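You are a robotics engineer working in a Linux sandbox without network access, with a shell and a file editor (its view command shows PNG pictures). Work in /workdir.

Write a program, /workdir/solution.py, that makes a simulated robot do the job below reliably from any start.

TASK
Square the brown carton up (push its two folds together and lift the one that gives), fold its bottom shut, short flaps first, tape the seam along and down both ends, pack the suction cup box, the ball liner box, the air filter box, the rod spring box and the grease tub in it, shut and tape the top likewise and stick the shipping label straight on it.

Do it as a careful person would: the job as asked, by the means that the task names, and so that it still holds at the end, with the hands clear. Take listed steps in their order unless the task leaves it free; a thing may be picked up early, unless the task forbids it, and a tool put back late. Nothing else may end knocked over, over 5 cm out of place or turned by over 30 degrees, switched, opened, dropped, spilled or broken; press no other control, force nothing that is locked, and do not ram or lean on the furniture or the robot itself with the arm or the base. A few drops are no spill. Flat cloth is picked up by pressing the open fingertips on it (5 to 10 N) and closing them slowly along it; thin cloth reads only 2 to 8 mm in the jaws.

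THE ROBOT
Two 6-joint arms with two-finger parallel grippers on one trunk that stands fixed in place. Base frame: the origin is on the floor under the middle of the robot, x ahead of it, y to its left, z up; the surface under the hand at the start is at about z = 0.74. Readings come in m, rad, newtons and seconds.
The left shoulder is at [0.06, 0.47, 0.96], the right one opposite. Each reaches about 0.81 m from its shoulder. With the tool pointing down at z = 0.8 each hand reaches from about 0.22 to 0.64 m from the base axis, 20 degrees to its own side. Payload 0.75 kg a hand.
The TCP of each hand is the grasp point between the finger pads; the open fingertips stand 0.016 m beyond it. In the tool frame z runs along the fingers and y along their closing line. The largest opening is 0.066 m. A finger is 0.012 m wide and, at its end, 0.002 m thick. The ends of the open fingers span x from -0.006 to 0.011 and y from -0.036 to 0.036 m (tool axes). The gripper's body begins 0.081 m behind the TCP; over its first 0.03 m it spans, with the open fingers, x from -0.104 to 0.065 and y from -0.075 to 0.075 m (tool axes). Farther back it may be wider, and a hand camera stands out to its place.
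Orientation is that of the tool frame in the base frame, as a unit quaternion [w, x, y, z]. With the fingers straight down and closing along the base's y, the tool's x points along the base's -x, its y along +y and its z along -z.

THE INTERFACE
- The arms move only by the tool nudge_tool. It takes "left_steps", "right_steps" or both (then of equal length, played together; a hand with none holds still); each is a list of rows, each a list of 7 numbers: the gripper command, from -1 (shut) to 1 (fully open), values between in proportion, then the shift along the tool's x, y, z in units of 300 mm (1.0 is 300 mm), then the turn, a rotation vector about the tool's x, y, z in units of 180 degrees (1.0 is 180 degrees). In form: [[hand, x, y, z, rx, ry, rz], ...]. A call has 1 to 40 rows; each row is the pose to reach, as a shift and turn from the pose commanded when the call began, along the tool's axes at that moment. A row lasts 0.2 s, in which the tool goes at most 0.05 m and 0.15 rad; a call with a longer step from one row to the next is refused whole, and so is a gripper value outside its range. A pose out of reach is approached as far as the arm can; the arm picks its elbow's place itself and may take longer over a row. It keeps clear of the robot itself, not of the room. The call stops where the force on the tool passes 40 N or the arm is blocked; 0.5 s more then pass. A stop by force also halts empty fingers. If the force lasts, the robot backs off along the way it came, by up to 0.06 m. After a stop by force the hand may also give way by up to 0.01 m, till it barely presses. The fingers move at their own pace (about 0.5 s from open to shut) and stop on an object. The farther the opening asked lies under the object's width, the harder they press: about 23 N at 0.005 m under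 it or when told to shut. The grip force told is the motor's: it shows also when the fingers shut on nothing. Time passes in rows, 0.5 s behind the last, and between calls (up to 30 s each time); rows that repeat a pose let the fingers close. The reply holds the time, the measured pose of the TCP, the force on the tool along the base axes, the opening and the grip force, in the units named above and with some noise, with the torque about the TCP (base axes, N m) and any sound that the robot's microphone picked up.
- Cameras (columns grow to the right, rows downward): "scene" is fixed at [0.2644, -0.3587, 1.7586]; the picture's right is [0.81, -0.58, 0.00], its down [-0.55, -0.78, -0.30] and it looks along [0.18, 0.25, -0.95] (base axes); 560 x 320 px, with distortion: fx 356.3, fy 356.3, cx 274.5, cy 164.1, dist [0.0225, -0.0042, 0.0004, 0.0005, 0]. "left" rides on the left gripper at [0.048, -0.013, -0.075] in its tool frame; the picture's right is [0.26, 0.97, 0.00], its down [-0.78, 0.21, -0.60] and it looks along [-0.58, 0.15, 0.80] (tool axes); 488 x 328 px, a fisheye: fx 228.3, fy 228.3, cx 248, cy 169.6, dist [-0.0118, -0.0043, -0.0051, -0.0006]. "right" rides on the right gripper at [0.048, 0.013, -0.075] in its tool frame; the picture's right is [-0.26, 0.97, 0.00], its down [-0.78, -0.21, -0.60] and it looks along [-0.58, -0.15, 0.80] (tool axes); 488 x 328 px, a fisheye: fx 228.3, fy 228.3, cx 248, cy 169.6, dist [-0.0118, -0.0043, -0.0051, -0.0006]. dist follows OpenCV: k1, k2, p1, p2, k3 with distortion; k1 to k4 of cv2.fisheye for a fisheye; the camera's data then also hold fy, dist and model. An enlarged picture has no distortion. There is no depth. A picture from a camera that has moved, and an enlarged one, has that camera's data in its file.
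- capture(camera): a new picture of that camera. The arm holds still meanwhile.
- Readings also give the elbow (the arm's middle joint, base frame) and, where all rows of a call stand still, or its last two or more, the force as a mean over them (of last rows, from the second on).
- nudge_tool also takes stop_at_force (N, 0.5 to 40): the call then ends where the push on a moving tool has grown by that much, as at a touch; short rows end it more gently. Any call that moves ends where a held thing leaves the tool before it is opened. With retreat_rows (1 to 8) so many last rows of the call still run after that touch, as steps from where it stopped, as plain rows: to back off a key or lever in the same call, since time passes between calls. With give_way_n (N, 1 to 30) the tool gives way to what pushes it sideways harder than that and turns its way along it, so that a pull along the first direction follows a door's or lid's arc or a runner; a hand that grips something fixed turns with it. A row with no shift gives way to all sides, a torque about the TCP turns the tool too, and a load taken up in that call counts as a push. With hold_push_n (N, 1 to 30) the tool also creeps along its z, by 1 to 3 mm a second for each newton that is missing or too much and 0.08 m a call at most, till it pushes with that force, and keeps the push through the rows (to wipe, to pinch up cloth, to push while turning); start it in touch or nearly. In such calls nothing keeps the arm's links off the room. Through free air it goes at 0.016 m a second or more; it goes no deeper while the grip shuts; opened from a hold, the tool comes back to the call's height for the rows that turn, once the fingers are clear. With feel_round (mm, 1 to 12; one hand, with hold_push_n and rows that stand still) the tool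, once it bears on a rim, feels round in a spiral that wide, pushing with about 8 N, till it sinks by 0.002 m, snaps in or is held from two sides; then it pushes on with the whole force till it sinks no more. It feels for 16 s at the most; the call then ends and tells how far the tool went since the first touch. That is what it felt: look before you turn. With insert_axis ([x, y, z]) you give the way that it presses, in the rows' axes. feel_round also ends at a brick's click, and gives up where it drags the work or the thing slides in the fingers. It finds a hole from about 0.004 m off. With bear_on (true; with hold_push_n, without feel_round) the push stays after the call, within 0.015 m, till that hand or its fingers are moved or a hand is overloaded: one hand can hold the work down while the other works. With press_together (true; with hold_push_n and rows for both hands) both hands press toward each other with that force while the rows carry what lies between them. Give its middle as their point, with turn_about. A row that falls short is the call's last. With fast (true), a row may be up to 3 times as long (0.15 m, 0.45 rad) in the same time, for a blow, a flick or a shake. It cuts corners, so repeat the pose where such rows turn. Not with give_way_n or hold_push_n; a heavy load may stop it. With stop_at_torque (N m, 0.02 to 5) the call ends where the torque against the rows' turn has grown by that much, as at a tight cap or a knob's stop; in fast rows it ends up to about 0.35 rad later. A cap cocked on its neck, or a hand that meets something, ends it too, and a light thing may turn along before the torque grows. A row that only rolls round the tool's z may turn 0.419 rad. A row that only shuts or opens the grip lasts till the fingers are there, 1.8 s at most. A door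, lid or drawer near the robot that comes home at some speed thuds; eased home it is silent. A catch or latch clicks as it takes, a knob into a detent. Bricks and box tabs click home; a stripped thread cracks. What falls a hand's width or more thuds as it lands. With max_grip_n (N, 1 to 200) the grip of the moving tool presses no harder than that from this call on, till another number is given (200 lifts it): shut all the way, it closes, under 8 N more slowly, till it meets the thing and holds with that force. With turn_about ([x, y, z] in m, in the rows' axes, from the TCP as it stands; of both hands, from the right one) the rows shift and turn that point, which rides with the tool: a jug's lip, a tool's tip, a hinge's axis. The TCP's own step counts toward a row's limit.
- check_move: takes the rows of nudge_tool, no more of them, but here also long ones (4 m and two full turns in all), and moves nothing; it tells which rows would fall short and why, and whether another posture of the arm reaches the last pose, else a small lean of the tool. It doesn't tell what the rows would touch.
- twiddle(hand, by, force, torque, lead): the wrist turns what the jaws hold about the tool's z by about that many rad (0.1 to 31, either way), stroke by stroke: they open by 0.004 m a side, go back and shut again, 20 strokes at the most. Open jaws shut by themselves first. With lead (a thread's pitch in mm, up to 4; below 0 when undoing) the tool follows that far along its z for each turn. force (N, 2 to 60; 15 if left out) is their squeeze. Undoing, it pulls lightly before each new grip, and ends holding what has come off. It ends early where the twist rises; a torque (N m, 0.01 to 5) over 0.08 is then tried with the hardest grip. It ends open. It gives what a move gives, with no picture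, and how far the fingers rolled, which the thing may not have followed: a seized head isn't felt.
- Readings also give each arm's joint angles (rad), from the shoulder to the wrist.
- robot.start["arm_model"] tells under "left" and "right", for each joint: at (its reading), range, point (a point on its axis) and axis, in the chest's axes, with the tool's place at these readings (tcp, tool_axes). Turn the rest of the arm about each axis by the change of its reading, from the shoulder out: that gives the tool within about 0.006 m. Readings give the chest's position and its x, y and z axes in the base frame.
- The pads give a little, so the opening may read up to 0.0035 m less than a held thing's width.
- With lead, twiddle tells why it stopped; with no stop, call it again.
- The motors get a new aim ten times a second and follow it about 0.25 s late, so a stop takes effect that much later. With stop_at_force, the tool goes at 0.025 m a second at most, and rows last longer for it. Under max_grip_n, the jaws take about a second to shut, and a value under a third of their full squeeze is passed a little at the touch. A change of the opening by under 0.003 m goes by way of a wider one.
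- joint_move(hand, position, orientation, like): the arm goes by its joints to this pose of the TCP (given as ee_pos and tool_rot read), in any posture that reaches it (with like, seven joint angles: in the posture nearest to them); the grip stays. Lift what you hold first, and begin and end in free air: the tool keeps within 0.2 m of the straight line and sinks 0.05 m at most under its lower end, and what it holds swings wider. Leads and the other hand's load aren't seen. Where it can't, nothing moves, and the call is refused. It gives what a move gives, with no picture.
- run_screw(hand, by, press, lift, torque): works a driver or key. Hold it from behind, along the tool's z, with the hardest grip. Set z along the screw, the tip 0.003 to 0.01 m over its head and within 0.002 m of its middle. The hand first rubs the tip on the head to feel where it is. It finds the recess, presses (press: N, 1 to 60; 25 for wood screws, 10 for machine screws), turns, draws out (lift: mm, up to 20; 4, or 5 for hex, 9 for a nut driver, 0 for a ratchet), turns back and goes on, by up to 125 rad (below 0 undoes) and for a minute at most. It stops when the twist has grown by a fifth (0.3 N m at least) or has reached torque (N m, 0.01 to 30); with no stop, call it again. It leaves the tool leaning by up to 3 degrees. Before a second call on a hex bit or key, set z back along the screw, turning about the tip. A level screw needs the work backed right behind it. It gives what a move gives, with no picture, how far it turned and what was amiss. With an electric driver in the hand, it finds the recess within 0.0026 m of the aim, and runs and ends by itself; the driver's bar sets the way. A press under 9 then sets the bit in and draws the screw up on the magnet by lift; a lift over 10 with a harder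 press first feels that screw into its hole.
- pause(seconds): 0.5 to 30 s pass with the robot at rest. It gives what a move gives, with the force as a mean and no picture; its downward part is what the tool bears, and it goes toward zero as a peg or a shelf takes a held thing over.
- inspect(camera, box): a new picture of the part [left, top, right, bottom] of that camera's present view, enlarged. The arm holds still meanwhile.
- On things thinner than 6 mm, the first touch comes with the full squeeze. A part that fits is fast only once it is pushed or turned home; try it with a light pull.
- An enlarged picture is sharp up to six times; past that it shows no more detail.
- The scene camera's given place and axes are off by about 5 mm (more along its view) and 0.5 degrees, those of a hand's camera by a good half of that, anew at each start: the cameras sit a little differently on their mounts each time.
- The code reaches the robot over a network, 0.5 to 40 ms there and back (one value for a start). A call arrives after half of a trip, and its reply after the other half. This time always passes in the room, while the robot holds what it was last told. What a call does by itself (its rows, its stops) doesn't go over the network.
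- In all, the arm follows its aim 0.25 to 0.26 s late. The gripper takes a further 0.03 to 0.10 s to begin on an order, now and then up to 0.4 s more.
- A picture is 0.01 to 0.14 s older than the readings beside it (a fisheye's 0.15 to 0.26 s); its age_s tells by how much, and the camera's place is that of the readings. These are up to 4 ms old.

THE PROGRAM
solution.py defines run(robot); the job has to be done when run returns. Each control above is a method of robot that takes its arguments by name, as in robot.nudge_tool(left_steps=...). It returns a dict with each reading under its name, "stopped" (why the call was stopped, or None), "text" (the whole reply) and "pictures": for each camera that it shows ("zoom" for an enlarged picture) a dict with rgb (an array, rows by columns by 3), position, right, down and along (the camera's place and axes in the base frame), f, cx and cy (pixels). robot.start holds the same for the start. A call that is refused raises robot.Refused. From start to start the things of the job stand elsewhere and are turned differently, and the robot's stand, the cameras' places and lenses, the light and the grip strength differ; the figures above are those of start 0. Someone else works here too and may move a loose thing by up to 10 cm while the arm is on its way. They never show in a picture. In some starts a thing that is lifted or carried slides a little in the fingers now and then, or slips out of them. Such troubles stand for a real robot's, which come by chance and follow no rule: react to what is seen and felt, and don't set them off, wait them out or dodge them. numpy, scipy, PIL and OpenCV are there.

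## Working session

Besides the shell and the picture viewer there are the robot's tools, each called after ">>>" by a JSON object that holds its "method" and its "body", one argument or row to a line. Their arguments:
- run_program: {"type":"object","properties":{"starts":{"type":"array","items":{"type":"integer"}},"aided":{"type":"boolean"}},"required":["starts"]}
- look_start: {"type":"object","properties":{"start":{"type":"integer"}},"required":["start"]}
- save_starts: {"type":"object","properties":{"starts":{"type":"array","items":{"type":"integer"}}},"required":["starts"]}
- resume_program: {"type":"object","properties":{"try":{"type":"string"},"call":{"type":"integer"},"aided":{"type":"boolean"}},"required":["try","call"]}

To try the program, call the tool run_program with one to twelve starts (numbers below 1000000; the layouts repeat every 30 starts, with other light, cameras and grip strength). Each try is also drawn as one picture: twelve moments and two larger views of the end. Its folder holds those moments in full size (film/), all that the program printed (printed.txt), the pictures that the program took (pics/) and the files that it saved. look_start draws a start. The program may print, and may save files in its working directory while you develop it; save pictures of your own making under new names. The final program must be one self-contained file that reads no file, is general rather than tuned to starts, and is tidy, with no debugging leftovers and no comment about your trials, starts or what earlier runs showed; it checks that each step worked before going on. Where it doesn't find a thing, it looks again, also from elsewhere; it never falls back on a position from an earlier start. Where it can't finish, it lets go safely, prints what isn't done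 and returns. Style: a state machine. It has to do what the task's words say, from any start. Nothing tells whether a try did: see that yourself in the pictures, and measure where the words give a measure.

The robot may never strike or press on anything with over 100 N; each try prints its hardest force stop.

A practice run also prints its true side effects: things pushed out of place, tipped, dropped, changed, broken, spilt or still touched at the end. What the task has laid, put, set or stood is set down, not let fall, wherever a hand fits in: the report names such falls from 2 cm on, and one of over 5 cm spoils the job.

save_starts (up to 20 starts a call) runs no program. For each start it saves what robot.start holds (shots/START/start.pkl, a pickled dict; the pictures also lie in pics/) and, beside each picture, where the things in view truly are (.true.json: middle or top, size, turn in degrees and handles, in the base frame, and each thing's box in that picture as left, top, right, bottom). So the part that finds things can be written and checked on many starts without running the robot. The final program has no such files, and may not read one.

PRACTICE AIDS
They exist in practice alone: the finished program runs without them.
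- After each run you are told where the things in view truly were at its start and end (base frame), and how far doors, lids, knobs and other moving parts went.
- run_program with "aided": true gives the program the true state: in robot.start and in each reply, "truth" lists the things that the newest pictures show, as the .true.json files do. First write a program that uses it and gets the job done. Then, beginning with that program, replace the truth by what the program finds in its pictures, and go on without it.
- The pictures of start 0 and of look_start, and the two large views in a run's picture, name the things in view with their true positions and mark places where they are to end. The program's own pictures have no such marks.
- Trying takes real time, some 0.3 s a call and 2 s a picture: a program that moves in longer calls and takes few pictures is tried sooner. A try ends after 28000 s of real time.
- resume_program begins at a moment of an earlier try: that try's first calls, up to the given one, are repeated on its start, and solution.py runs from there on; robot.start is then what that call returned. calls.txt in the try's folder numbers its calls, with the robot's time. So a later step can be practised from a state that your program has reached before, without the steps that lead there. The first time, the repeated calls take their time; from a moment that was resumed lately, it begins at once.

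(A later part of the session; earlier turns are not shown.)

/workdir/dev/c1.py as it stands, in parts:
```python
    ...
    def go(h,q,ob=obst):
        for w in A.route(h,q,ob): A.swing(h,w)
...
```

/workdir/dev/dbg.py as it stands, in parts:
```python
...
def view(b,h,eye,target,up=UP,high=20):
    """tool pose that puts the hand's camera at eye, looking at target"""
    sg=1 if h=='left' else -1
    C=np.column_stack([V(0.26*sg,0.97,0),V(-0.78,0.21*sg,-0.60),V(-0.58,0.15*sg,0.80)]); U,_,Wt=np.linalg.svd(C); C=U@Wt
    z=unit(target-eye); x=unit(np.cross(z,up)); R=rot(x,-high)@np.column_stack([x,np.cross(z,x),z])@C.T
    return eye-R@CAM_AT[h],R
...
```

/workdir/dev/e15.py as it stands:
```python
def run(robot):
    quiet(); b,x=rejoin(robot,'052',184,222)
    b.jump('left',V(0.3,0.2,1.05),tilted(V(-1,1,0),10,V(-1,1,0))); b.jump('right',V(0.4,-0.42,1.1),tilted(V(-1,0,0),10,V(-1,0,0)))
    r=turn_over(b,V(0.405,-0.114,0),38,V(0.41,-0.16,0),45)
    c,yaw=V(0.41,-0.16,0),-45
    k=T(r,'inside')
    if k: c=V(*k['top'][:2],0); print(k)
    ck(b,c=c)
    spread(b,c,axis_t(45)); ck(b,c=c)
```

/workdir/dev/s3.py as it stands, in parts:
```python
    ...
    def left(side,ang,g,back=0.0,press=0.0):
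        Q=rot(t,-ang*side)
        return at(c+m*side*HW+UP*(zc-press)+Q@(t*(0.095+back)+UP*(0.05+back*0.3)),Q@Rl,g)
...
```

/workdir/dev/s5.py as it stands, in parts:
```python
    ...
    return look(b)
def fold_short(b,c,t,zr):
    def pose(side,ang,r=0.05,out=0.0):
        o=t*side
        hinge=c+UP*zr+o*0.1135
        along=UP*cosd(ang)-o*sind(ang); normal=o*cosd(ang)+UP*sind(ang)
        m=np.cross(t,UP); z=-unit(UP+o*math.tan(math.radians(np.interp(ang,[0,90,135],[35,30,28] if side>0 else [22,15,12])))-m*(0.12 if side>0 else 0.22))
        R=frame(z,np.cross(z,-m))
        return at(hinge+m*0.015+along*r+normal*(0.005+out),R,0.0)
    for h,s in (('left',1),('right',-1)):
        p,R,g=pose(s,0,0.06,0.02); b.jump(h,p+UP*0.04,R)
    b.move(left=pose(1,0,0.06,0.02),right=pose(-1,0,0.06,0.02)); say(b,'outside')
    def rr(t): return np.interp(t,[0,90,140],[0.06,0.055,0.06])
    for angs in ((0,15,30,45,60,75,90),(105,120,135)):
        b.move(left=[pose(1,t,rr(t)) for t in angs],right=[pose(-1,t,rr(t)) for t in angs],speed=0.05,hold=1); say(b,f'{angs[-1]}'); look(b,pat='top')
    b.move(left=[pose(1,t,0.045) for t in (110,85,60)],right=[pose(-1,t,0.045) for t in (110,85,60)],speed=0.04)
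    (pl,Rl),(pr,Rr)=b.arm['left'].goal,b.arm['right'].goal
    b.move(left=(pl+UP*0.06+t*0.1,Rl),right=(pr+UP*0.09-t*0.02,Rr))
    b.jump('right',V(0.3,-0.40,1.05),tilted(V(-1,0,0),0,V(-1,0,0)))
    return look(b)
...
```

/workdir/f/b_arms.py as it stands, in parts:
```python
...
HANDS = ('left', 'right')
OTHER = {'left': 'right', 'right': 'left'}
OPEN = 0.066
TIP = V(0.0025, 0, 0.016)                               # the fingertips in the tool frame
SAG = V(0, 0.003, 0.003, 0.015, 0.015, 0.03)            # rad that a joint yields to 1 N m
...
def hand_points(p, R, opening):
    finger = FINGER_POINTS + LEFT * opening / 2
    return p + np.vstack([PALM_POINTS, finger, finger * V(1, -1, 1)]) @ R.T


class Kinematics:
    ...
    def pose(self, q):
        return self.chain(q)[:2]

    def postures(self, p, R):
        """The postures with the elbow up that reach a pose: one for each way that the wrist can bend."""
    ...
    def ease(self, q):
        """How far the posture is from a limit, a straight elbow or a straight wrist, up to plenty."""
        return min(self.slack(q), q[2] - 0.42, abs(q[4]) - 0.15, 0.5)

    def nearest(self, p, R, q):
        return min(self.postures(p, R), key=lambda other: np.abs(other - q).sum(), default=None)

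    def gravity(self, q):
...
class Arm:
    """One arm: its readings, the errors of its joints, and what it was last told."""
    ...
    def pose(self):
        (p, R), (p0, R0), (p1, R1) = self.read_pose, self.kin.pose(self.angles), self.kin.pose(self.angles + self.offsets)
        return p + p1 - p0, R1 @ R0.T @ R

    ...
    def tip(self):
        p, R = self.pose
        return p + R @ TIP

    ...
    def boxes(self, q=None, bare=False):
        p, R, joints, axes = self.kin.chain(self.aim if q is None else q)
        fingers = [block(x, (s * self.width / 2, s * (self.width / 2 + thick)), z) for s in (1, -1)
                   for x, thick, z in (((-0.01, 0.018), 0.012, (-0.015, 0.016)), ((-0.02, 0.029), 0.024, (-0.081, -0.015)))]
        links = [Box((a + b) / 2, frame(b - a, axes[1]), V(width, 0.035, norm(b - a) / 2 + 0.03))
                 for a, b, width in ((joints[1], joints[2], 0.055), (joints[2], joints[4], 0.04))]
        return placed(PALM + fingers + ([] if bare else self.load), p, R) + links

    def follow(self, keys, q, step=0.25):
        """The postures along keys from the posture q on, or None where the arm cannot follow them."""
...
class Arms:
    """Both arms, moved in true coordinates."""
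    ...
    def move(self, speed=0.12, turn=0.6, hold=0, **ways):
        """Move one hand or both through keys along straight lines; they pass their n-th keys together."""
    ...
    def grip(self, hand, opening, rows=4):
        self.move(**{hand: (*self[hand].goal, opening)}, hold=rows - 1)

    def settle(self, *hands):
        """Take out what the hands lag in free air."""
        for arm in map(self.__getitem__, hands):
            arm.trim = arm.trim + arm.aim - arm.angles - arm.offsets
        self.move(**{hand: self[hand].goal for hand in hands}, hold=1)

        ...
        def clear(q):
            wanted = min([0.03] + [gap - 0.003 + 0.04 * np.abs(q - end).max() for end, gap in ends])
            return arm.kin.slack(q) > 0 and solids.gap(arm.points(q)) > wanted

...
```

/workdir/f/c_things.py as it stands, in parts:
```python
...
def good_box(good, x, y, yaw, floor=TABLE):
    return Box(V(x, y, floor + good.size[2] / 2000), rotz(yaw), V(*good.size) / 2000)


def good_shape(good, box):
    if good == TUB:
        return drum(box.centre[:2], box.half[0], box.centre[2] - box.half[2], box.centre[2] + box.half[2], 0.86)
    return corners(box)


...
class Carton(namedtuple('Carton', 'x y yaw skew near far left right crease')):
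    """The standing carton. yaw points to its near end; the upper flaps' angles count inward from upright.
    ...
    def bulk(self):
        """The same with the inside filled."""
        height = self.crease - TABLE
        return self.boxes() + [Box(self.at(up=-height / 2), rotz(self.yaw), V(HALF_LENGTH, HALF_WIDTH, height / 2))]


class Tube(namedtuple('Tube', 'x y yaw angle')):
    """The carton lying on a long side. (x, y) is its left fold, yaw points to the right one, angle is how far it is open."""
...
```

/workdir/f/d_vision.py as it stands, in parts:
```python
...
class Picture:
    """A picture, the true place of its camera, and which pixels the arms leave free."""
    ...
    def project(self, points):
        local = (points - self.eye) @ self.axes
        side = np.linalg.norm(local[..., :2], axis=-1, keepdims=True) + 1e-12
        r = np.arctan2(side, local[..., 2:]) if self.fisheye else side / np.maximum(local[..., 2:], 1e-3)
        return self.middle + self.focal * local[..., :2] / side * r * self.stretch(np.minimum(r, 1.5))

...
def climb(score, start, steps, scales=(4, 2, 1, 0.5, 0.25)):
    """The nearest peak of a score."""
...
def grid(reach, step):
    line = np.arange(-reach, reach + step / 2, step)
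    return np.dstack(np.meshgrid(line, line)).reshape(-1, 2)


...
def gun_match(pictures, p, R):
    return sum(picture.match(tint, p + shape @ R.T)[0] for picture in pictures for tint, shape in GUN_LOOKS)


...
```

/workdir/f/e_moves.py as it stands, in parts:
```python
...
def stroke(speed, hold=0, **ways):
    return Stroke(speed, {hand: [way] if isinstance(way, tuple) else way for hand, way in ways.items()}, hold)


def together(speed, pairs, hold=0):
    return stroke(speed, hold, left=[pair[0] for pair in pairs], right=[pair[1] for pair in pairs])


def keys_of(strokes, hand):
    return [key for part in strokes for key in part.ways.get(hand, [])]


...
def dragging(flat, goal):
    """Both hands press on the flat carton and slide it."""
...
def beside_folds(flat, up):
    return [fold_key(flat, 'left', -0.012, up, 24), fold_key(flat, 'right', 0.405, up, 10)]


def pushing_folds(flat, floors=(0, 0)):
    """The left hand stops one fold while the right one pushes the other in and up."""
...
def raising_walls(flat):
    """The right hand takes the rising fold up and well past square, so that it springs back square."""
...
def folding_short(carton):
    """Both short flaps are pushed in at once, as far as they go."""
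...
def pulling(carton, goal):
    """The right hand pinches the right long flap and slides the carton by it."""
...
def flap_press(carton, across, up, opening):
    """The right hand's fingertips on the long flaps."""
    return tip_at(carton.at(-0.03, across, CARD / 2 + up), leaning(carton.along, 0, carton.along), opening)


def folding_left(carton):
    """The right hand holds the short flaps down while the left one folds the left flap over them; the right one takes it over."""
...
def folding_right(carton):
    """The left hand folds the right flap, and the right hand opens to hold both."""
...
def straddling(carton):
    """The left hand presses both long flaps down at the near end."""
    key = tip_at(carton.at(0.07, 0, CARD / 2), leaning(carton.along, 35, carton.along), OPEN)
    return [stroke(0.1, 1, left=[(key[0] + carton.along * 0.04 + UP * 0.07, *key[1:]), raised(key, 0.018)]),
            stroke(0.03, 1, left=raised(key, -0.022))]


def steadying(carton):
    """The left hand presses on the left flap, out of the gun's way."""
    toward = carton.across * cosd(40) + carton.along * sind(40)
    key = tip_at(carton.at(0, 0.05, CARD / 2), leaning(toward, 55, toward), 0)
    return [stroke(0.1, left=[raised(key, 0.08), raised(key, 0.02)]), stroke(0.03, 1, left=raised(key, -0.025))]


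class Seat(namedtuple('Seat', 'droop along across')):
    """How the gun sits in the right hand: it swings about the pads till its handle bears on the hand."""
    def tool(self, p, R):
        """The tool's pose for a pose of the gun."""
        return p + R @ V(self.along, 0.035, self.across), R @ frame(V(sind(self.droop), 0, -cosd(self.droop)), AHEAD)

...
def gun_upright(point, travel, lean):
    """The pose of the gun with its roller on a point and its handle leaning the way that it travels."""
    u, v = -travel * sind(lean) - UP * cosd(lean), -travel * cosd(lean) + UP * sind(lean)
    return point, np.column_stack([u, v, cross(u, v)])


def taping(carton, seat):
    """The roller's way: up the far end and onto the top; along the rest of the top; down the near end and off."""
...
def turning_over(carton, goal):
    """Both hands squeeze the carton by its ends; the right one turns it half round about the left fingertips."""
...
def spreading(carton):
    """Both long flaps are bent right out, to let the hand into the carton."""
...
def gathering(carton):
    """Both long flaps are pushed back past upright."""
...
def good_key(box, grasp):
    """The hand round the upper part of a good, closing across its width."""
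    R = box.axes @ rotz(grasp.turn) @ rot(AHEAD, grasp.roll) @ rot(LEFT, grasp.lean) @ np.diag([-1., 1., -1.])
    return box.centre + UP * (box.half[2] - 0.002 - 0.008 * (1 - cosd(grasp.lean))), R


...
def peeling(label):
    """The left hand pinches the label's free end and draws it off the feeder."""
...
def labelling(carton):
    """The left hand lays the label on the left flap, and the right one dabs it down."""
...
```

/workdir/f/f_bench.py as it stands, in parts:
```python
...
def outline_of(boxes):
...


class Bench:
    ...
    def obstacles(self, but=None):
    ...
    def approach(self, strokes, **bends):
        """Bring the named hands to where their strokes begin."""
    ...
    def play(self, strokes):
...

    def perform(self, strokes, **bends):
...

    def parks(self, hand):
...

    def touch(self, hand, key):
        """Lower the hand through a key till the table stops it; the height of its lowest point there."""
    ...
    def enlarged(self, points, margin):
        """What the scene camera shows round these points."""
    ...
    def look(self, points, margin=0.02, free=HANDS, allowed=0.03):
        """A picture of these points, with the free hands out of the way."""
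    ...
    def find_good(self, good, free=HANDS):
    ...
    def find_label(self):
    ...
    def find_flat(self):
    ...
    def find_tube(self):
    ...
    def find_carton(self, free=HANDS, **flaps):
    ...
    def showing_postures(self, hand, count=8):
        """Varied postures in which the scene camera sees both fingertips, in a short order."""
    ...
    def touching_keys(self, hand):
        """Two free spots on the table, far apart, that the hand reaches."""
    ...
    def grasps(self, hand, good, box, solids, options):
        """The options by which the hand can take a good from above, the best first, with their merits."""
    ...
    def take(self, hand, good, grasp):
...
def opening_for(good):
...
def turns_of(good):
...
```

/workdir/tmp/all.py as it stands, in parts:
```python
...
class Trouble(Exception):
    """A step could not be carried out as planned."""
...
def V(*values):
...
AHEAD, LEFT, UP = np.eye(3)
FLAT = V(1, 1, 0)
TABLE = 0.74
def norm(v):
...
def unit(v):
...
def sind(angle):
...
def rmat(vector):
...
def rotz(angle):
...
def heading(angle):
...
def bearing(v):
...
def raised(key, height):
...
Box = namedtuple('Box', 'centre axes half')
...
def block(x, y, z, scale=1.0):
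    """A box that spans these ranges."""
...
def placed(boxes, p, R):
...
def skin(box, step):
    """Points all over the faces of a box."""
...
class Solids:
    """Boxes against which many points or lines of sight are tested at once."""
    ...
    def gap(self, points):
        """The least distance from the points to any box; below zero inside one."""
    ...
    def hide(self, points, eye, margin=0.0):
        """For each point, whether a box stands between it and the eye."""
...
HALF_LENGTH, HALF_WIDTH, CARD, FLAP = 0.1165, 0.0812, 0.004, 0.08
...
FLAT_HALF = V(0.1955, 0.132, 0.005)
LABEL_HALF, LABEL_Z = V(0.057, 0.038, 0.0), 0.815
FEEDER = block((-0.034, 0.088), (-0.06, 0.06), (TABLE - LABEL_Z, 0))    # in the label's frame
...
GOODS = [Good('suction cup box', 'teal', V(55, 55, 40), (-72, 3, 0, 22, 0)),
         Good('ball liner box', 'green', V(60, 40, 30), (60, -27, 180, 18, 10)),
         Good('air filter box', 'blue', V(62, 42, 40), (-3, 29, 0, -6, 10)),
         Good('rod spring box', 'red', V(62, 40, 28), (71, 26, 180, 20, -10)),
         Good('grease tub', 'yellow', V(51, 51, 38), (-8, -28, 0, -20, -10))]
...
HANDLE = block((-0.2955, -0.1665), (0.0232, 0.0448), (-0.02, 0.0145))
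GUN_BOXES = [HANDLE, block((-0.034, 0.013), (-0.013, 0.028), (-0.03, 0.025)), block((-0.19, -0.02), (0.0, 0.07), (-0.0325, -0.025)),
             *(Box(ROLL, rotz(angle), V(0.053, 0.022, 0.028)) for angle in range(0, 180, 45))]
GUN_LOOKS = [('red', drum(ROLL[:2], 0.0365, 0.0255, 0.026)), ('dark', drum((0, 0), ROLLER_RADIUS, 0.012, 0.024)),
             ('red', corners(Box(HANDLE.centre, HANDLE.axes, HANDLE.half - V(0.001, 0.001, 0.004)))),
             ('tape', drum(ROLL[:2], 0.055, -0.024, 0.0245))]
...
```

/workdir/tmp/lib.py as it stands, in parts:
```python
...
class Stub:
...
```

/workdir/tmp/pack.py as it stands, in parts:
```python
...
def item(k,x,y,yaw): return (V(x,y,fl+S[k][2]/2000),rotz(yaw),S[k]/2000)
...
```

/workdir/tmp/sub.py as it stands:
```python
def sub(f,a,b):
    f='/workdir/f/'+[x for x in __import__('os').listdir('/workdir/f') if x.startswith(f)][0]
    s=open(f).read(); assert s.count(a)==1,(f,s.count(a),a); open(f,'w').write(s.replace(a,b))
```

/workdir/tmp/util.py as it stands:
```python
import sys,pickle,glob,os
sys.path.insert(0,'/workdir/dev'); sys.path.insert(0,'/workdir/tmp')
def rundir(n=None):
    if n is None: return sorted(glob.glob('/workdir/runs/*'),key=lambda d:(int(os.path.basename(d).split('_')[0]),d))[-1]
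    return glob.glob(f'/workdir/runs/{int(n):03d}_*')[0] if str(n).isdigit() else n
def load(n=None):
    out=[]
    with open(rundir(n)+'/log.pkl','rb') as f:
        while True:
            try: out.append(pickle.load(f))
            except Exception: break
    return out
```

```bash
cd /workdir; cat > f/g_job.py <<'EOF'


# ---------------------------------------------------------------- the job, as a state machine

class Job(Bench):
    """Each state looks at what it works on, does its part, checks it and names the next state."""

    TRIES = 4

    def __init__(self, robot):
        super().__init__(robot)
        self.shots, self.flat_goal, self.packed = [], None, []
        self.turned, self.seat, self.gun_place = False, None, None

    def run(self, state='survey'):
        failures = Counter()
        for _ in range(150):
            try:
                state = getattr(self, state)()
            except Trouble as trouble:
                print(f'{state}: {trouble}')
                stage = state, self.turned, len(self.packed)
                failures[stage] += 1
                self.let_go()
                if failures[stage] >= self.TRIES:
                    break
                state = self.AFTER_TROUBLE.get(state, state)
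            if state == 'done':
                print('The carton is packed, taped and labelled.')
                return
        print(f'Not done: the job stopped at "{state}" on the carton\'s {"top" if self.turned else "bottom"}.')

    AFTER_TROUBLE = {'slide_flat': 'make_room', 'square_up': 'make_room', 'tape': 'fold_long', 'lay_label': 'take_label'}

    def let_go(self):
        """Put down the gun, free both hands and take them out of the way."""
        for hand in HANDS:
            arm = self.arms[hand]
            for _ in range(2):
                try:
                    if hand == 'right' and self.seat:
                        self.arms.move(0.06, right=raised(arm.goal, 0.04))
                        self.put_gun_back()
                    arm.load = []
                    if arm.goal[0][2] < 1.02:
                        self.arms.grip(hand, min(OPEN, max(arm.opening, arm.width + 0.012)), 3)
                        p, R = arm.goal
                        back = p - 0.04 * R[:, 2] + 0.01 * UP
                        self.arms.move(0.06, **{hand: [(back, R), (back + 0.05 * UP, R)]})
                except Trouble as trouble:
                    print(f'letting go: {trouble}')
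                try:
                    self.go(hand, self.parks(hand)[0])
                    break
                except Trouble as trouble:
                    print(f'letting go: {trouble}')

    # ---- where the carton is worked on

    def work_place(self, crease=Carton.ON_FLAPS):
        return Carton(max(0.41, self.near + 0.14), -0.115, 146, 0, 0, 0, 0, 0, crease)

    def packing_place(self):
        return self.work_place(Carton.ON_BOTTOM)._replace(y=-0.16, yaw=135)

    # ---- states

    def survey(self):
        self.near, self.left, self.room = fit_room(self.look(outline_of([WORK_AREA]), 1, allowed=0))
        self.find_goods()
        self.find_label()
        self.find_gun()
        self.find_flat()
        self.extra = [block((0.25, 0.7), (-0.5, 0.3), (TABLE, 0.77))]
        return 'show_fingers'

    def show_fingers(self):
        self.shots = []
        for hand in HANDS:
            arm = self.arms[hand]
            for posture in self.showing_postures(hand):
                self.go(hand, posture)
                self.arms.grip(hand, OPEN, 1)
                self.shots.append((hand, arm.angles, arm.width, self.shown(self.enlarged(arm.tip[None], 0.075), masked=False)))
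            self.go(hand, self.parks(hand)[0])
        self.learn(self.shots, [], 0.022)
        if self.learn(self.shots, [], 0.003) > 0.002:
            raise Trouble('the fingertips do not show where the joints put them')
        self.extra = []
        return 'touch_table'

    def touch_table(self):
        self.find_goods()
        self.find_flat()
        touches = []
        for hand in HANDS:
            for key in self.touching_keys(hand):
                self.perform([stroke(0.12, **{hand: [raised(key, 0.1), raised(key, 0.03)]})], **{hand: 1})
                self.touch(hand, key)
                touches.append((hand, self.arms[hand].angles))
                self.arms.move(**{hand: raised(key, 0.1)})
            self.go(hand, self.parks(hand)[0])
        self.learn(self.shots, touches, 0.002)
        self.shots = []
        return 'make_room'

    def make_room(self):
        """Choose where to open the carton, and move the goods that would be in the way or out of reach later on."""
        self.find_goods()
        self.find_gun()
        self.find_flat()
        packing = self.packing_place()._replace(left=SPREAD_REST, right=SPREAD_REST)
        later = [Box(place.centre + UP * TABLE, rotz(place.yaw), V(HALF_LENGTH + 0.02, half, 0.05))
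                 for place, half in ((self.work_place(), HALF_WIDTH + 0.035), (packing, HALF_WIDTH + 0.075))]
        self.flat_goal, swept = self.place_to_open(later)
        for _ in range(2 * len(GOODS)):
            def merit(good, box):
                others = self.room + placed([FEEDER], *self.label[:2]) + packing.bulk() + [
                    place for other, place in self.goods.items() if other != good]
                ways = self.grasps('right', good, box, Solids(others), packing_grasps(good)) or \
                    self.grasps('left', good, box, Solids(others), relay_grasps(good))
                return ways[0][0] if ways else None

            solids = Solids(swept + later)
            amiss = [good for good, box in self.goods.items() if solids.gap(good_shape(good, box)) < 0 or merit(good, box) is None]
            if not amiss:
                return 'slide_flat'
            self.shift_one(amiss, swept + later, merit)
            self.find_goods()
        raise Trouble('the goods are still in the way')

    def shift_one(self, goods, taken, merit):
        for good in goods:
            if way := self.plan_shift(good, HANDS, taken, merit):
                return self.shift(good, *way)
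        raise Trouble(f'there is no way to move the {goods[0].name}')

    def place_to_open(self, later):
        """The place for the flat carton that needs the least moving of it and of the goods, and the room that it sweeps."""
        flat, gun = self.tube, Solids(placed(GUN_BOXES, *self.gun))
        fixed = Solids(self.room[2:] + placed([FEEDER], *self.label[:2]) + placed(GUN_BOXES, *self.gun))
        shapes = [shape for good, box in self.goods.items() if Solids(later).gap(shape := good_shape(good, box)) > 0]

        def slab(tube, margin):
            return Box(tube.middle, rotz(tube.yaw), FLAT_HALF + V(margin, margin, 0.03))

        def sweep(goal):
            way = [slab(mix(flat, goal, share), 0.008) for share in (0.5, 1)] if goal != flat else []
            return way + [Box(goal.fold - goal.along * 0.02, rotz(goal.yaw), V(0.042, 0.066, 0.05))]

        def rim(tube):
            return skin(slab(tube, 0)._replace(half=FLAT_HALF * FLAT), 0.04) + UP * 0.004

        options = []
        for (dx, dy), turn in itertools.product(grid(0.12, 0.015), range(-45, 46, 5)):
            yaw = flat.yaw + turn
            goal = Tube(*(flat.middle + V(dx, dy, 0) - heading(yaw) * norm((flat.middle - flat.fold) * FLAT))[:2].tolist(), yaw, flat.angle)
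            if math.hypot(dx, dy) < 0.001 and not turn:
                options.append((-0.4, flat))
            elif -105 < yaw < -60 and min(goal.x, (goal.fold + goal.along * 0.4)[0]) > self.near + 0.07:
                options.append((10 * math.hypot(dx, dy) + abs(turn) / 40, goal))
        found, room = [], min(0.006, fixed.gap(rim(flat)))
        for cost, goal in sorted(options):
            if found and cost > min(found)[0]:
                break
            margin = 0.004 if goal == flat or self.flat_goal else 0.012
            if gun.gap(hand_points(*beside_folds(goal, 0)[1])) < margin or \
                    min(fixed.gap(rim(mix(flat, goal, share))) for share in (0.5, 1)) < room - 1e-6:
                continue
            solids = Solids(sweep(goal))
            cost += sum(solids.gap(shape) < 0 for shape in shapes)
            if found and cost > min(found)[0]:
                continue
            tube = opened(goal)
            works = [pushing_folds(goal) + raising_walls(goal), standing(tube, self.work_place())]
            works += [dragging(flat, goal)] if goal != flat else []
            if all(self.posture(hand, keys_of(strokes, hand))[1] > 0.02 for strokes in works for hand in HANDS):
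                found.append((cost, goal))
        if not found:
            raise Trouble('there is no place to open the carton')
        return min(found)[1], sweep(min(found)[1])

    def slide_flat(self):
        if self.flat_goal == self.tube:
            return 'square_up'
        self.perform(dragging(self.tube, self.flat_goal), left=0, right=0)
        self.tube = self.flat_goal
        return 'make_room'

    def square_up(self):
        flat = self.tube
        start = [together(0.12, [beside_folds(flat, 0.1), beside_folds(flat, 0.03)])]
        self.approach(start + pushing_folds(flat) + raising_walls(flat), left=0, right=0)
        self.play(start)
        floors = []
        for hand, key in zip(HANDS, beside_folds(flat, 0)):
            floors.append(self.touch(hand, key) - TABLE)
            self.arms.move(0.03, **{hand: raised(key, 0.01)})
        if max(map(abs, floors)) > 0.005:
            raise Trouble('a finger came down on the carton')
        self.play(pushing_folds(flat, floors))
        if norm(self.arms.left.tip - self.arms.right.tip) > 0.37:
            raise Trouble('the fold did not give')
        self.play(raising_walls(flat))
        self.tube = opened(flat)
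        return 'stand_up'

    def stand_up(self):
        self.find_tube()
        goal = self.work_place()._replace(skew=self.tube.angle - 90)
        strokes = standing(self.tube, goal)
        self.approach(strokes, left=0, right=0)
        self.play(strokes)
        self.tube, self.carton = None, goal
        return 'fold_short'

    def align(self, goal):
        """Slide the standing carton to a place."""
        for _ in range(3):
            if norm(self.carton.centre - goal.centre) < 0.014 and abs(self.carton.yaw - goal.yaw) < 4:
                return
            self.perform(pulling(self.carton, goal), right=1)
            self.carton = mix(self.carton, self.carton._replace(x=goal.x, y=goal.y, yaw=goal.yaw), 1)
            self.find_carton(left=(-40, 20), right=(-40, 20))

    def fold_short(self):
        self.find_carton(left=(-40, 20), right=(-40, 20))
        self.align(self.work_place())
        self.perform(folding_short(self.carton), left=0, right=0)
        self.carton = self.carton._replace(near=SHORT_REST, far=SHORT_REST, skew=self.carton.skew / 3)
        self.find_carton(near=(0, 76), far=(0, 76))
        if min(self.carton.near, self.carton.far) < 45:
            raise Trouble('a short flap did not stay folded')
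        return 'fold_long'

    def fold_long(self):
        self.find_carton(left=(-40, 56), right=(-40, 56))
        self.align(self.work_place())
        carton = self.carton
        self.perform(folding_left(carton) + folding_right(carton), right=1, left=-1)
        self.carton = carton._replace(near=90, far=90, left=90, right=90)
        self.find_carton(free=['left'])
        self.perform(straddling(self.carton), left=1)
        self.arms.move(0.1, right=[flap_press(carton, 0, 0.04, OPEN), flap_press(carton, -0.1, 0.1, OPEN)])
        return 'take_gun'

    def take_gun(self):
        self.find_gun(free=['right'])
        arm, (p, R) = self.arms.right, self.gun
        waist = bearing(PICKED.tool(p, R)[0] - arm.kin.shoulder)
        twist, middle = max(0, waist + 9 - bearing(R[:, 0])), p + R @ HANDLE.centre * V(1, 1, 0) * 0 + R @ V(PICKED.along, 0.035, 0)
        self.gun_place = place = middle + rotz(twist) @ (p - middle), rotz(twist) @ R
        key = (*gun_arc(place, 0, 0), 0.055)
        lift = [gun_arc(place, angle, angle / 4) for angle in range(10, 61, 10)]
        self.approach([stroke(0, right=[raised(key, 0.1), key, *lift])], right=1)
        self.arms.move(right=raised(key, 0.045), hold=1)
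        if self.has_moved('right', 'red', p + GUN_LOOKS[0][1] @ R.T):
            raise Trouble('the tape gun has been moved')
        self.arms.settle('right')
        self.arms.move(0.04, right=key, hold=1)
        self.arms.settle('right')
        self.arms.grip('right', 0)
        self.check_gun()
        self.gun, self.seat = None, DROOPED
        self.arms.move(0.08, right=lift)
        arm.load = placed(GUN_BOXES, *self.seat.gun(np.zeros(3), np.eye(3)))
        self.arms.move(0.1, right=raised(lift[-1], 0.1))
        self.check_gun()
        return 'tape'

    def check_gun(self):
        if not 0.017 < self.arms.right.width < 0.026:
            self.seat, self.arms.right.load = None, []
            raise Trouble('the tape gun is not in the hand')

    def measure_seat(self):
        """Show the gun to the scene camera, to learn how it sits in the hand."""
        arm, options = self.arms.right, []
        solids = Solids(self.obstacles() + self.arms.left.boxes())
        for x, y, yaw, lean in itertools.product((0.5, 0.58), (-0.42, -0.34, -0.26), (130, 150), (50, 70)):
            p, R = gun_upright(V(x, y, 0.96), heading(yaw), lean)
            q = self.posture('right', [self.seat.tool(p, R)], 1)[0]
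            if q is not None and arm.kin.ease(q) > 0.1 and solids.gap(arm.points(q)) > 0.03:
                points = p + np.vstack([shape for _, shape in GUN_LOOKS]) @ R.T
                uv = self.view.project(points)
                hidden = Solids(arm.boxes(q, bare=True) + self.arms.left.boxes()).hide(points, self.view.eye, 0.005)
                lost = (hidden | (uv < 5).any(1) | (uv > self.view.size - 5).any(1)).mean()
                options.append((lost - 0.3 * unit(self.view.eye - p) @ R[:, 2], tuple(q)))
        for _, q in sorted(options)[:2]:
            self.go('right', V(*q))
            self.arms.grip('right', 0, 2)
            picture = self.shown(self.enlarged(outline_of(placed(GUN_BOXES, *self.seat.gun(*arm.pose))), 0.03))
            if seat := fit_seat(picture, arm.pose):
                self.seat = seat
                arm.load = placed(GUN_BOXES, *seat.gun(np.zeros(3), np.eye(3)))
                return
        raise Trouble('the tape gun is not to be seen in the hand')

    def tape(self):
        self.measure_seat()
        self.find_carton(free=[])
        carton = self.carton
        far, top, near = taping(carton, self.seat)
        self.approach(far + top + near, right=1)
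        self.arms.settle('right')
        self.arms.heard.clear()
        self.play(far)
        p, R = self.arms.left.goal
        self.arms.move(0.08, left=[(p + UP * 0.05, R), (p + UP * 0.08 + carton.along * 0.05 + carton.across * 0.12, R)])
        self.perform(steadying(carton), left=1)
        self.play(top + near)
        self.check_gun()
        self.arms.move(0.08, left=raised(self.arms.left.goal, 0.1))
        self.put_gun_back()
        if self.arms.heard.count('rip') < 6:
            raise Trouble('the tape did not run off the roll')
        return 'take_label' if self.turned else 'turn_over'

    def put_gun_back(self):
        lower = [gun_arc(self.gun_place, angle, max(0, angle - 40) / 2) for angle in (55, 45, 40, 30, 20, 10, 5, 0)]
        self.approach([stroke(0, right=[raised(lower[0], 0.06), *lower])], right=1)
        self.arms.move(0.06, right=lower, hold=1)
        self.arms.grip('right', 0.05)
        self.gun, self.seat, self.arms.right.load = self.gun_place, None, []
        self.arms.move(right=raised(lower[-1], 0.12))

    def turn_over(self):
        self.find_carton()
        goal = self.packing_place()._replace(skew=-self.carton.skew)
        self.perform(turning_over(self.carton, goal), left=0, right=0)
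        self.carton, self.turned = goal, True
        return 'spread'

    def spread(self):
        self.find_carton(left=(-70, 20), right=(-70, 20))
        self.perform(spreading(self.carton), left=0, right=0)
        self.carton = self.carton._replace(left=SPREAD_REST, right=SPREAD_REST)
        self.find_carton(left=(-76, 0), right=(-76, 0))
        if max(self.carton.left, self.carton.right) > -40:
            raise Trouble('a long flap did not stay out')
        return 'pack'

    def pack(self):
        """Put the next good in its slot; the left hand first brings over one that the right hand cannot take."""
        def ways(good, box):
            return self.grasps('right', good, box, Solids(self.obstacles(but=good)), packing_grasps(good))

        good = GOODS[len(self.packed)]
        for _ in range(3):
            self.find_good(good)
            if found := ways(good, self.goods[good]):
                break
            way = self.plan_shift(good, ['left'], [], lambda good, box: (ways(good, box) or [[None]])[0][0])
            if not way:
                raise Trouble(f'there is no way to bring the {good.name} over')
            self.shift(good, *way)
            self.go('left', self.parks('left')[0])
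        else:
            raise Trouble(f'the {good.name} is still out of reach')
        self.find_carton(free=['left'])
        x, y, turn, lean, roll = good.slot
        place = self.carton.centre + rotz(self.carton.yaw) @ V(x, y, 0) / 1000
        slot = good_box(good, *place[:2], self.carton.yaw, TABLE + 0.011 + abs(sind(roll)) * good.size[1] / 2000)
        key = good_key(slot, Grasp(turn, lean, roll))
        self.take('right', good, found[0][1])
        self.put('right', good, key, 0.985 - key[0][2], min(OPEN, good.size[1] / 1000 + 0.008))
        self.packed.append(good)
        return 'pack' if len(self.packed) < len(GOODS) else 'gather'

    def gather(self):
        self.find_carton()
        self.perform(gathering(self.carton), left=0, right=0)
        self.carton = self.carton._replace(left=-12, right=-12)
        self.find_carton(left=(-70, 20), right=(-70, 20))
        if min(self.carton.left, self.carton.right) < -36:
            raise Trouble('a long flap is still out')
        return 'fold_short'

    def take_label(self):
        self.find_carton()
        self.find_label()
        strokes = peeling(self.label)
        self.approach(strokes, left=-1)
        self.play(strokes[:1])
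        self.arms.settle('left')
        self.play(strokes[1:])
        return 'lay_label'

    def lay_label(self):
        laying, dabbing = labelling(self.carton)
        self.approach(laying + dabbing, left=-1)
        self.play(laying[:1])
        self.arms.settle('left')
        self.play(laying[1:])
        self.perform(dabbing, right=1)
        for hand in HANDS:
            self.go(hand, self.parks(hand)[0])
        return 'done'


def run(robot):
    cv2.setNumThreads(1)
    Job(robot).run()
EOF
python3 - <<'EOF'
import sys; sys.path.insert(0,'/workdir/tmp')
from sub import sub
sub('a_','from collections import namedtuple','from collections import Counter, namedtuple')
sub('g_',"p + R @ HANDLE.centre * V(1, 1, 0) * 0 + R @ V","p + R @ V")
sub('e_','''def standing(tube''','''def opened(flat):
    return Tube(*(flat.fold + flat.along * TUBE_SLIDE)[:2].tolist(), flat.yaw, TUBE_REST)


def standing(tube''')
sub('e_','''def gun_arc(''','''def fit_seat(picture, tool):
    """The gun's seat in a hand that has this pose, or None."""
    def score(x):
        return gun_match([picture], *Seat(*x).gun(*tool)) - (((x - V(*DROOPED)) / V(60, 0.04, 0.02)) ** 2).sum()

    start = max((V(droop, DROOPED.along + slide, DROOPED.across) for droop in range(20, 71, 2) for slide in (-0.008, 0, 0.008)), key=score)
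    best = climb(score, start, V(0.5, 0.001, 0.001))
    return Seat(*best.tolist()) if score(best) > 0.5 else None


def gun_arc(''')
sub('f_','''    def shown(self, data):
        return Picture(data, *self.camera, [box for hand in HANDS for box in self.arms[hand].boxes(bare=True)])''','''    def shown(self, data, masked=True):
        return Picture(data, *self.camera, [box for hand in HANDS if masked for box in self.arms[hand].boxes(bare=True)])''')
sub('f_','''    def find_gun(self''','''    def find_goods(self):
        picture = self.look(outline_of(list(self.goods.values()) or [block((0.28, 0.62), (self.left - 0.36, self.left), (TABLE, 0.78))]))
        for good in GOODS:
            if box := fit_good(picture, good):
                self.goods[good] = box
            else:
                self.find_good(good)

    def find_gun(self''')
sub('f_',"0.835 + 0.13 * (len(found) % 2) * chance.random()","0.815 + 0.15 * (len(found) % 2) * chance.random()")
sub('f_','''    def shift(self, good, hands, taken, merit):
        """Set a good down elsewhere on the table, clear of the boxes that are taken, where the merit of its box is best."""''','''    def plan_shift(self, good, hands, taken, merit):
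        """A hand, a grasp and the best free place to move a good to, clear of the boxes that are taken; or None."""''')
sub('f_',"(value := merit(goal))","(value := merit(good, goal))")
sub('f_','''found.append((min(value, way[0][0]) + 10 * room, x, y, yaw, hand, grasp))
        if not found:
            raise Trouble(f'there is no way to move the {good.name}')
        _, x, y, yaw, hand, grasp = max(found)
        self.take(hand, good, grasp)
        self.put(hand, good, raised(good_key(good_box(good, x, y, yaw), grasp), -0.001), 0.07, opening_for(good))
        self.goods[good] = good_box(good, x, y, yaw)
''','''found.append((min(value, way[0][0]) + 10 * room, (hand, grasp, goal)))
        return max(found, key=lambda item: item[0])[1] if found else None

    def shift(self, good, hand, grasp, goal):
        self.take(hand, good, grasp)
        self.put(hand, good, raised(good_key(goal, grasp), -0.001), 0.07, opening_for(good))
        self.goods[good] = goal
''')
sub('f_','''def any_grasp(good):''','''def packing_grasps(good):
    return [Grasp(turn, good.slot[3], 0) for turn in turns_of(good)]


def relay_grasps(good):
    return [grasp for grasp in any_grasp(good) if abs(grasp.lean) <= 42 and abs(grasp.roll) <= 12]


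def any_grasp(good):''')
EOF
cat > tmp/fake.py <<'EOF'
"""kinematic dry run with a perfect robot and perfect eyes: python3 tmp/fake.py START.."""
import sys,os
os.environ['OMP_NUM_THREADS']=os.environ['OPENBLAS_NUM_THREADS']='1'
from lib import *
import traceback
cv2.setNumThreads(1)
LAY=pickle.load(open('/workdir/tmp/LAY.pkl','rb'))
VERB=os.environ.get('V')
class Fake:
    class Refused(Exception): pass
    def __init__(s,n):
        s.start=pickle.load(open(f'/workdir/shots/{n}/start.pkl','rb')); s.r=dict(s.start,stopped=None,text='heard: rip, rip'); s.a={h:Arm(h,s.start) for h in HANDS}; s.t=0; s.worst={}
    def set(s,h,p,R,like=None):
        a=s.a[h]; a.told=(p,R); q=a.kin.nearest(p,R,a.angles if like is None else like)
        if q is None: s.note('unreach',h,-0.001); return
        q=q+SAG*a.kin.gravity(q); a.angles=q; p,R=a.kin.pose(q); p=p.copy(); p[2]+=max(0,0.74-(p+R@TIP)[2])
        s.r=dict(s.r); s.r[h+'_ee_pos']=p.tolist(); s.r[h+'_tool_rot']=np.roll(Rotation.from_matrix(R).as_quat(),1).tolist(); s.r[h+'_joint angles']=np.insert(q,2,0).tolist()
    def note(s,what,h,g):
        k=(s.job.state+('T' if s.job.turned else ''),what,h[0]); s.worst[k]=min(s.worst.get(k,1),g)
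    def watch(s,h):
        J=s.job; arm=J.arms[h]; q=s.a[h].angles; P=arm.points(q); o=OTHER[h]
        for nm,B in (('room',[b for b in J.room if b is not J.room[1]]),('arm',J.arms[o].boxes(s.a[o].angles)),('goods',list(J.goods.values())),('gun',placed(GUN_BOXES,*J.gun) if J.gun and J.state not in('take_gun','tape') else []),('feeder',placed([FEEDER],*J.label[:2]) if J.label else [])):
            if B and (g:=Solids(B).gap(P))<0.004 and not(nm=='goods' and J.state in('pack','make_room') and g>-0.004): s.note(nm,h,g)
        if arm.load and P[:,2].min()<TABLE+0.002 and J.state=='tape' and arm.goal[0][1]>-0.35: s.note('table',h,P[:,2].min()-TABLE)
        if abs(q[4])<0.12: s.note('singular',h,abs(q[4])/100)
    def joint_move(s,hand,position,orientation,like):
        s.set(hand,np.array(position),Rotation.from_quat(np.roll(orientation,-1)).as_matrix(),np.delete(like,2)); s.t+=2; return s.r
    def nudge_tool(s,**k):
        told={h:s.a[h].told for h in HANDS}; n=max(len(v) for v in k.values()); s.t+=0.2*n+0.5
        for h,rows in k.items():
            d=np.diff(np.vstack([np.zeros(7),rows]),axis=0)
            if np.linalg.norm(d[:,1:4],axis=1).max()*0.3>0.05 or np.linalg.norm(d[:,4:],axis=1).max()*np.pi>0.15: s.note('longrow',h,0)
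        for i in range(n):
            for h in HANDS:
                if h+'_steps' in k:
                    r=np.array(k[h+'_steps'][i]); p0,R0=told[h]; s.set(h,p0+R0@r[1:4]*0.3,R0@rmat(r[4:]*np.pi)); s.r[h+'_grip_width']=(r[0]+1)/2*OPEN
                    if i%3==2 or i==n-1: s.watch(h)
        return s.r
    def inspect(s,**k): s.t+=0.5; return {'pictures':{'zoom':s.start['pictures']['scene']}}
class Dry(Job):
    TRIES=1
    def shown(s,*a,**k): return s.view
    def seek(s,name,fit,boxes,free=HANDS,allowed=0.03):
        s.look(outline_of(boxes),0.03,free,allowed)
        if name=='flat carton': return s.tube or Tube(*s.L['flat'])
        if name=='opened carton': return s.tube
        if name=='carton': return s.carton
        if name=='tape gun': return s.gun or s.L['gun']
        if name=='label': x,y,w=s.L['label']; return Box(V(x,y,LABEL_Z),rotz(w),LABEL_HALF)
        g=[g for g in GOODS if g.name==name][0]; return s.goods.get(g) or good_box(g,*s.L['goods'][name])
    def learn(s,*a): return 0
    def has_moved(s,*a): return False
    def check_held(s,*a): pass
    def check_gun(s): pass
    def let_go(s): pass
    def shift(s,good,hand,grasp,goal):
        s.log.append(f'{good.tint}:{hand[0]}{grasp.lean}/{grasp.roll}'); super().shift(good,hand,grasp,goal)
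    def slide_flat(s):
        if s.flat_goal!=s.tube: s.log.append(f'slide{np.round((s.flat_goal.middle-s.tube.middle)[:2]*100).astype(int)}{s.flat_goal.yaw-s.tube.yaw:.0f}')
        return super().slide_flat()
STATES=['survey','show_fingers','touch_table','make_room','slide_flat','square_up','stand_up','fold_short','fold_long','take_gun','tape','turn_over','spread','pack','gather','take_label','lay_label']
def timed(name,f):
    def g(s):
        s.state=name; t=time.time()
        try: return f(s)
        finally: s.cpu[name]=s.cpu.get(name,0)+time.time()-t
    return g
for nm in STATES:
    if hasattr(Dry,nm): setattr(Dry,nm,timed(nm,getattr(Dry,nm)))
fit_good=lambda *a:None
fit_seat=lambda *a:DROOPED
def dry(n,state='survey'):
    global fit_room
    L=LAY[n]; room=[Box(*b) for b in (LAY[4] if n in (12,14) else L)['room']]; left={7:0.28}.get(n,L['left'])
    if n==7: room[:4]=[Box(*b) for b in LAY[6]['room'][:4]]
    fit_room=lambda p:(L['near'],left,room)
    F=Fake(n); J=Dry(F); J.L=L; J.log=[]; J.cpu={}; F.job=J; J.state='x'
    print(f'--- {n}',end=' ',flush=True)
    try: J.run(state)
    except Exception: traceback.print_exc()
    print('   t',round(F.t),' '.join(J.log),'| cpu',{k:round(v) for k,v in J.cpu.items() if v>3}, round(sum(J.cpu.values())))
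    if F.worst: print('   ',' '.join(f"{'.'.join(k)}={v*1000:.0f}" for k,v in F.worst.items()),flush=True)
    return J
if __name__=='__main__':
    for n in sys.argv[1:]: dry(int(n))
EOF
cd tmp; timeout 200 python3 fake.py 9
```

```text
--- 9 make_room: there is no place to open the carton
Not done: the job stopped at "make_room" on the carton's bottom.
   t 106  | cpu {'make_room': 12} 16
```

```bash
cd /workdir/tmp; cat > reach.py <<'EOF'
from lib import *
st=pickle.load(open('/workdir/shots/9/start.pkl','rb')); A=Arms(Stub(st))
def why(h,keys):
    a=A[h]; out=[]
    for q in a.kin.postures(*keys[0][:2]):
        b='+' if q[4]>0 else '-'; es=[]
        for i,k in enumerate(keys):
            w=a.follow([k],q)
            if not w: out.append(f'{b}fail@{i}/{len(keys)} q={np.round(q,1)}'); break
            q=w[0]; es.append((round(a.kin.ease(q),2),i,tuple(np.round(q,1).tolist())))
        else: out.append(f'{b}{min(es)}')
    return ' '.join(out) or 'nostart'
def show(name,strokes):
    for h in HANDS:
        if keys_of(strokes,h): print(f'{name:10s}',h[0],why(h,keys_of(strokes,h)))
def ease(h,strokes,bend=0):
    a=A[h]; keys=keys_of(strokes,h); best=-1
    for q in a.kin.postures(*keys[0][:2]):
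        if q[4]*bend>=0 and (w:=a.follow(keys,q)): best=max(best,min(map(a.kin.ease,w)))
    return best
if __name__=='__main__':
    flat=Tube(0.41,0.022,-90,2); W=Carton(0.41,-0.115,146,0,0,0,0,0,0.922); T=W._replace(crease=0.846); P=T._replace(y=-0.16,yaw=135)
    show('square',pushing_folds(flat)+raising_walls(flat)); show('drag',dragging(flat,flat._replace(y=0.05))); show('stand',standing(opened(flat),W))
    for nm,C in (('b',W),('t',T)):
        show('short'+nm,folding_short(C)); show('long'+nm,folding_left(C)+folding_right(C)); show('strad'+nm,straddling(C)); show('steady'+nm,steadying(C)); show('tape'+nm,sum(taping(C,DROOPED),[]))
    show('over',turning_over(W,P)); show('spread',spreading(P)); show('gather',gathering(P)); show('pull',pulling(P,T)); show('label',sum(labelling(T),[]))
EOF
timeout 100 python3 reach.py
```

```text
square     l +(np.float64(0.14), 9, (0.8, 1.0, 1.2, 1.5, 0.6, -1.9)) -(np.float64(0.14), 9, (0.8, 1.0, 1.2, -1.6, -0.6, 1.2))
square     r +(np.float64(0.44), 0, (0.1, 0.5, 2.1, 0.3, 0.6, -1.7)) -fail@5/25 q=[ 0.3  0.3  2.  -2.9 -0.8  1.7]
drag       l +(np.float64(-0.01), 6, (0.9, 0.7, 1.7, 0.3, 0.1, -0.3))
drag       r +(np.float64(0.25), 2, (0.5, 0.5, 2.1, 0.1, 0.4, -0.3))
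stand      l +fail@3/13 q=[1.  0.9 1.4 2.7 0.4 2.7] -(np.float64(0.0), 5, (1.1, 0.5, 1.7, 0.6, -0.2, -0.8))
stand      r +fail@9/13 q=[ 0.4  0.9  0.7  0.4  1.9 -1.9] -fail@8/13 q=[ 0.3  0.7  1.1 -2.6 -1.7  1.1]
shortb     l +(np.float64(0.43), 10, (1.2, 0.7, 1.0, -0.4, 1.0, 2.3)) -(np.float64(0.27), 9, (1.2, 0.7, 1.0, 2.7, -1.1, -0.8))
shortb     r nostart
longb      l +fail@25/33 q=[ 1.3  0.5  1.6 -1.8  0.5  2.6] -(np.float64(0.34), 25, (1.3, 0.5, 1.7, 1.1, -0.5, -0.1))
longb      r +(np.float64(0.12), 5, (0.7, 0.7, 0.5, 0.0, 1.9, 1.3)) -fail@5/17 q=[ 0.5  0.5  1.1 -2.5 -1.5  2.5]
stradb     l +(0.5, 0, (1.2, 0.4, 1.2, -0.4, 1.0, 0.8)) -(np.float64(0.27), 1, (1.2, 0.6, 1.1, 2.7, -0.9, -2.4))
steadyb    l +(np.float64(0.45), 2, (0.8, 0.7, 1.3, 1.1, 0.6, -1.4)) -(np.float64(0.45), 2, (0.8, 0.7, 1.3, -2.0, -0.6, 1.7))
tapeb      r +(np.float64(0.32), 17, (1.8, 0.8, 1.3, -1.5, 1.5, 0.7)) -fail@4/21 q=[ 0.6  0.1  1.6 -2.9 -0.6  2.5]
shortt     l +(np.float64(0.33), 1, (1.3, 0.5, 1.5, -0.6, 0.8, 2.7)) -(np.float64(0.33), 8, (1.2, 0.8, 1.1, 2.7, -0.9, -0.7))
shortt     r +(np.float64(0.23), 0, (0.4, 0.8, 0.7, 0.4, 1.7, -0.5)) -(np.float64(0.08), 0, (0.4, 0.8, 0.7, -2.7, -1.7, 2.6))
longt      l +fail@25/33 q=[ 1.3  0.6  1.7 -2.1  0.6  2.9] -(np.float64(0.24), 14, (1.4, 0.9, 1.5, 1.4, -1.3, -2.1))
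longt      r +(np.float64(0.42), 8, (0.7, 0.7, 1.1, 0.0, 1.3, 1.3)) -fail@5/17 q=[ 0.5  0.5  1.3 -2.5 -1.3  2.4]
stradt     l +(np.float64(0.42), 2, (1.2, 0.7, 1.3, -0.6, 0.7, 1.0)) -(np.float64(0.35), 0, (1.2, 0.5, 1.4, 2.6, -0.8, -2.2))
steadyt    l +(np.float64(0.31), 2, (0.8, 0.8, 1.3, 1.3, 0.5, -1.7)) -(np.float64(0.31), 2, (0.8, 0.8, 1.3, -1.8, -0.5, 1.4))
tapet      r +(np.float64(0.2), 4, (0.7, 0.1, 1.8, 0.0, 0.4, -0.5)) -fail@4/21 q=[ 0.6  0.2  1.8 -2.7 -0.4  2.3]
over       l +(np.float64(0.32), 25, (1.4, 0.8, 1.4, -1.5, 0.8, 2.1)) -(np.float64(0.32), 25, (1.4, 0.8, 1.4, 1.6, -0.8, -1.1))
over       r +(np.float64(0.0), 1, (0.4, 1.1, 0.4, 0.4, 1.9, 1.0))
spread     l +(np.float64(0.3), 12, (0.8, 0.9, 1.1, 0.6, 0.7, -0.3))
spread     r +(np.float64(0.16), 12, (0.9, 0.1, 2.4, -0.1, 0.3, 0.2))
gather     l +(np.float64(-0.01), 9, (1.0, 0.5, 1.7, 1.6, 0.1, -1.1)) -(np.float64(-0.01), 9, (1.0, 0.5, 1.7, -1.6, -0.1, 2.1))
gather     r +(np.float64(0.12), 1, (1.0, -0.2, 2.7, -0.4, 0.3, 0.5))
pull       r +(0.5, 0, (0.7, 0.1, 1.7, -0.0, 1.3, 1.5))
label      l -(np.float64(0.34), 0, (1.1, 0.5, 1.5, 1.7, -0.5, 0.1))
label      r +(np.float64(0.31), 2, (0.6, 0.9, 0.9, 0.2, 1.4, 1.2)) -(np.float64(0.05), 0, (0.6, 0.8, 0.8, -2.9, -1.6, -1.9))
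```

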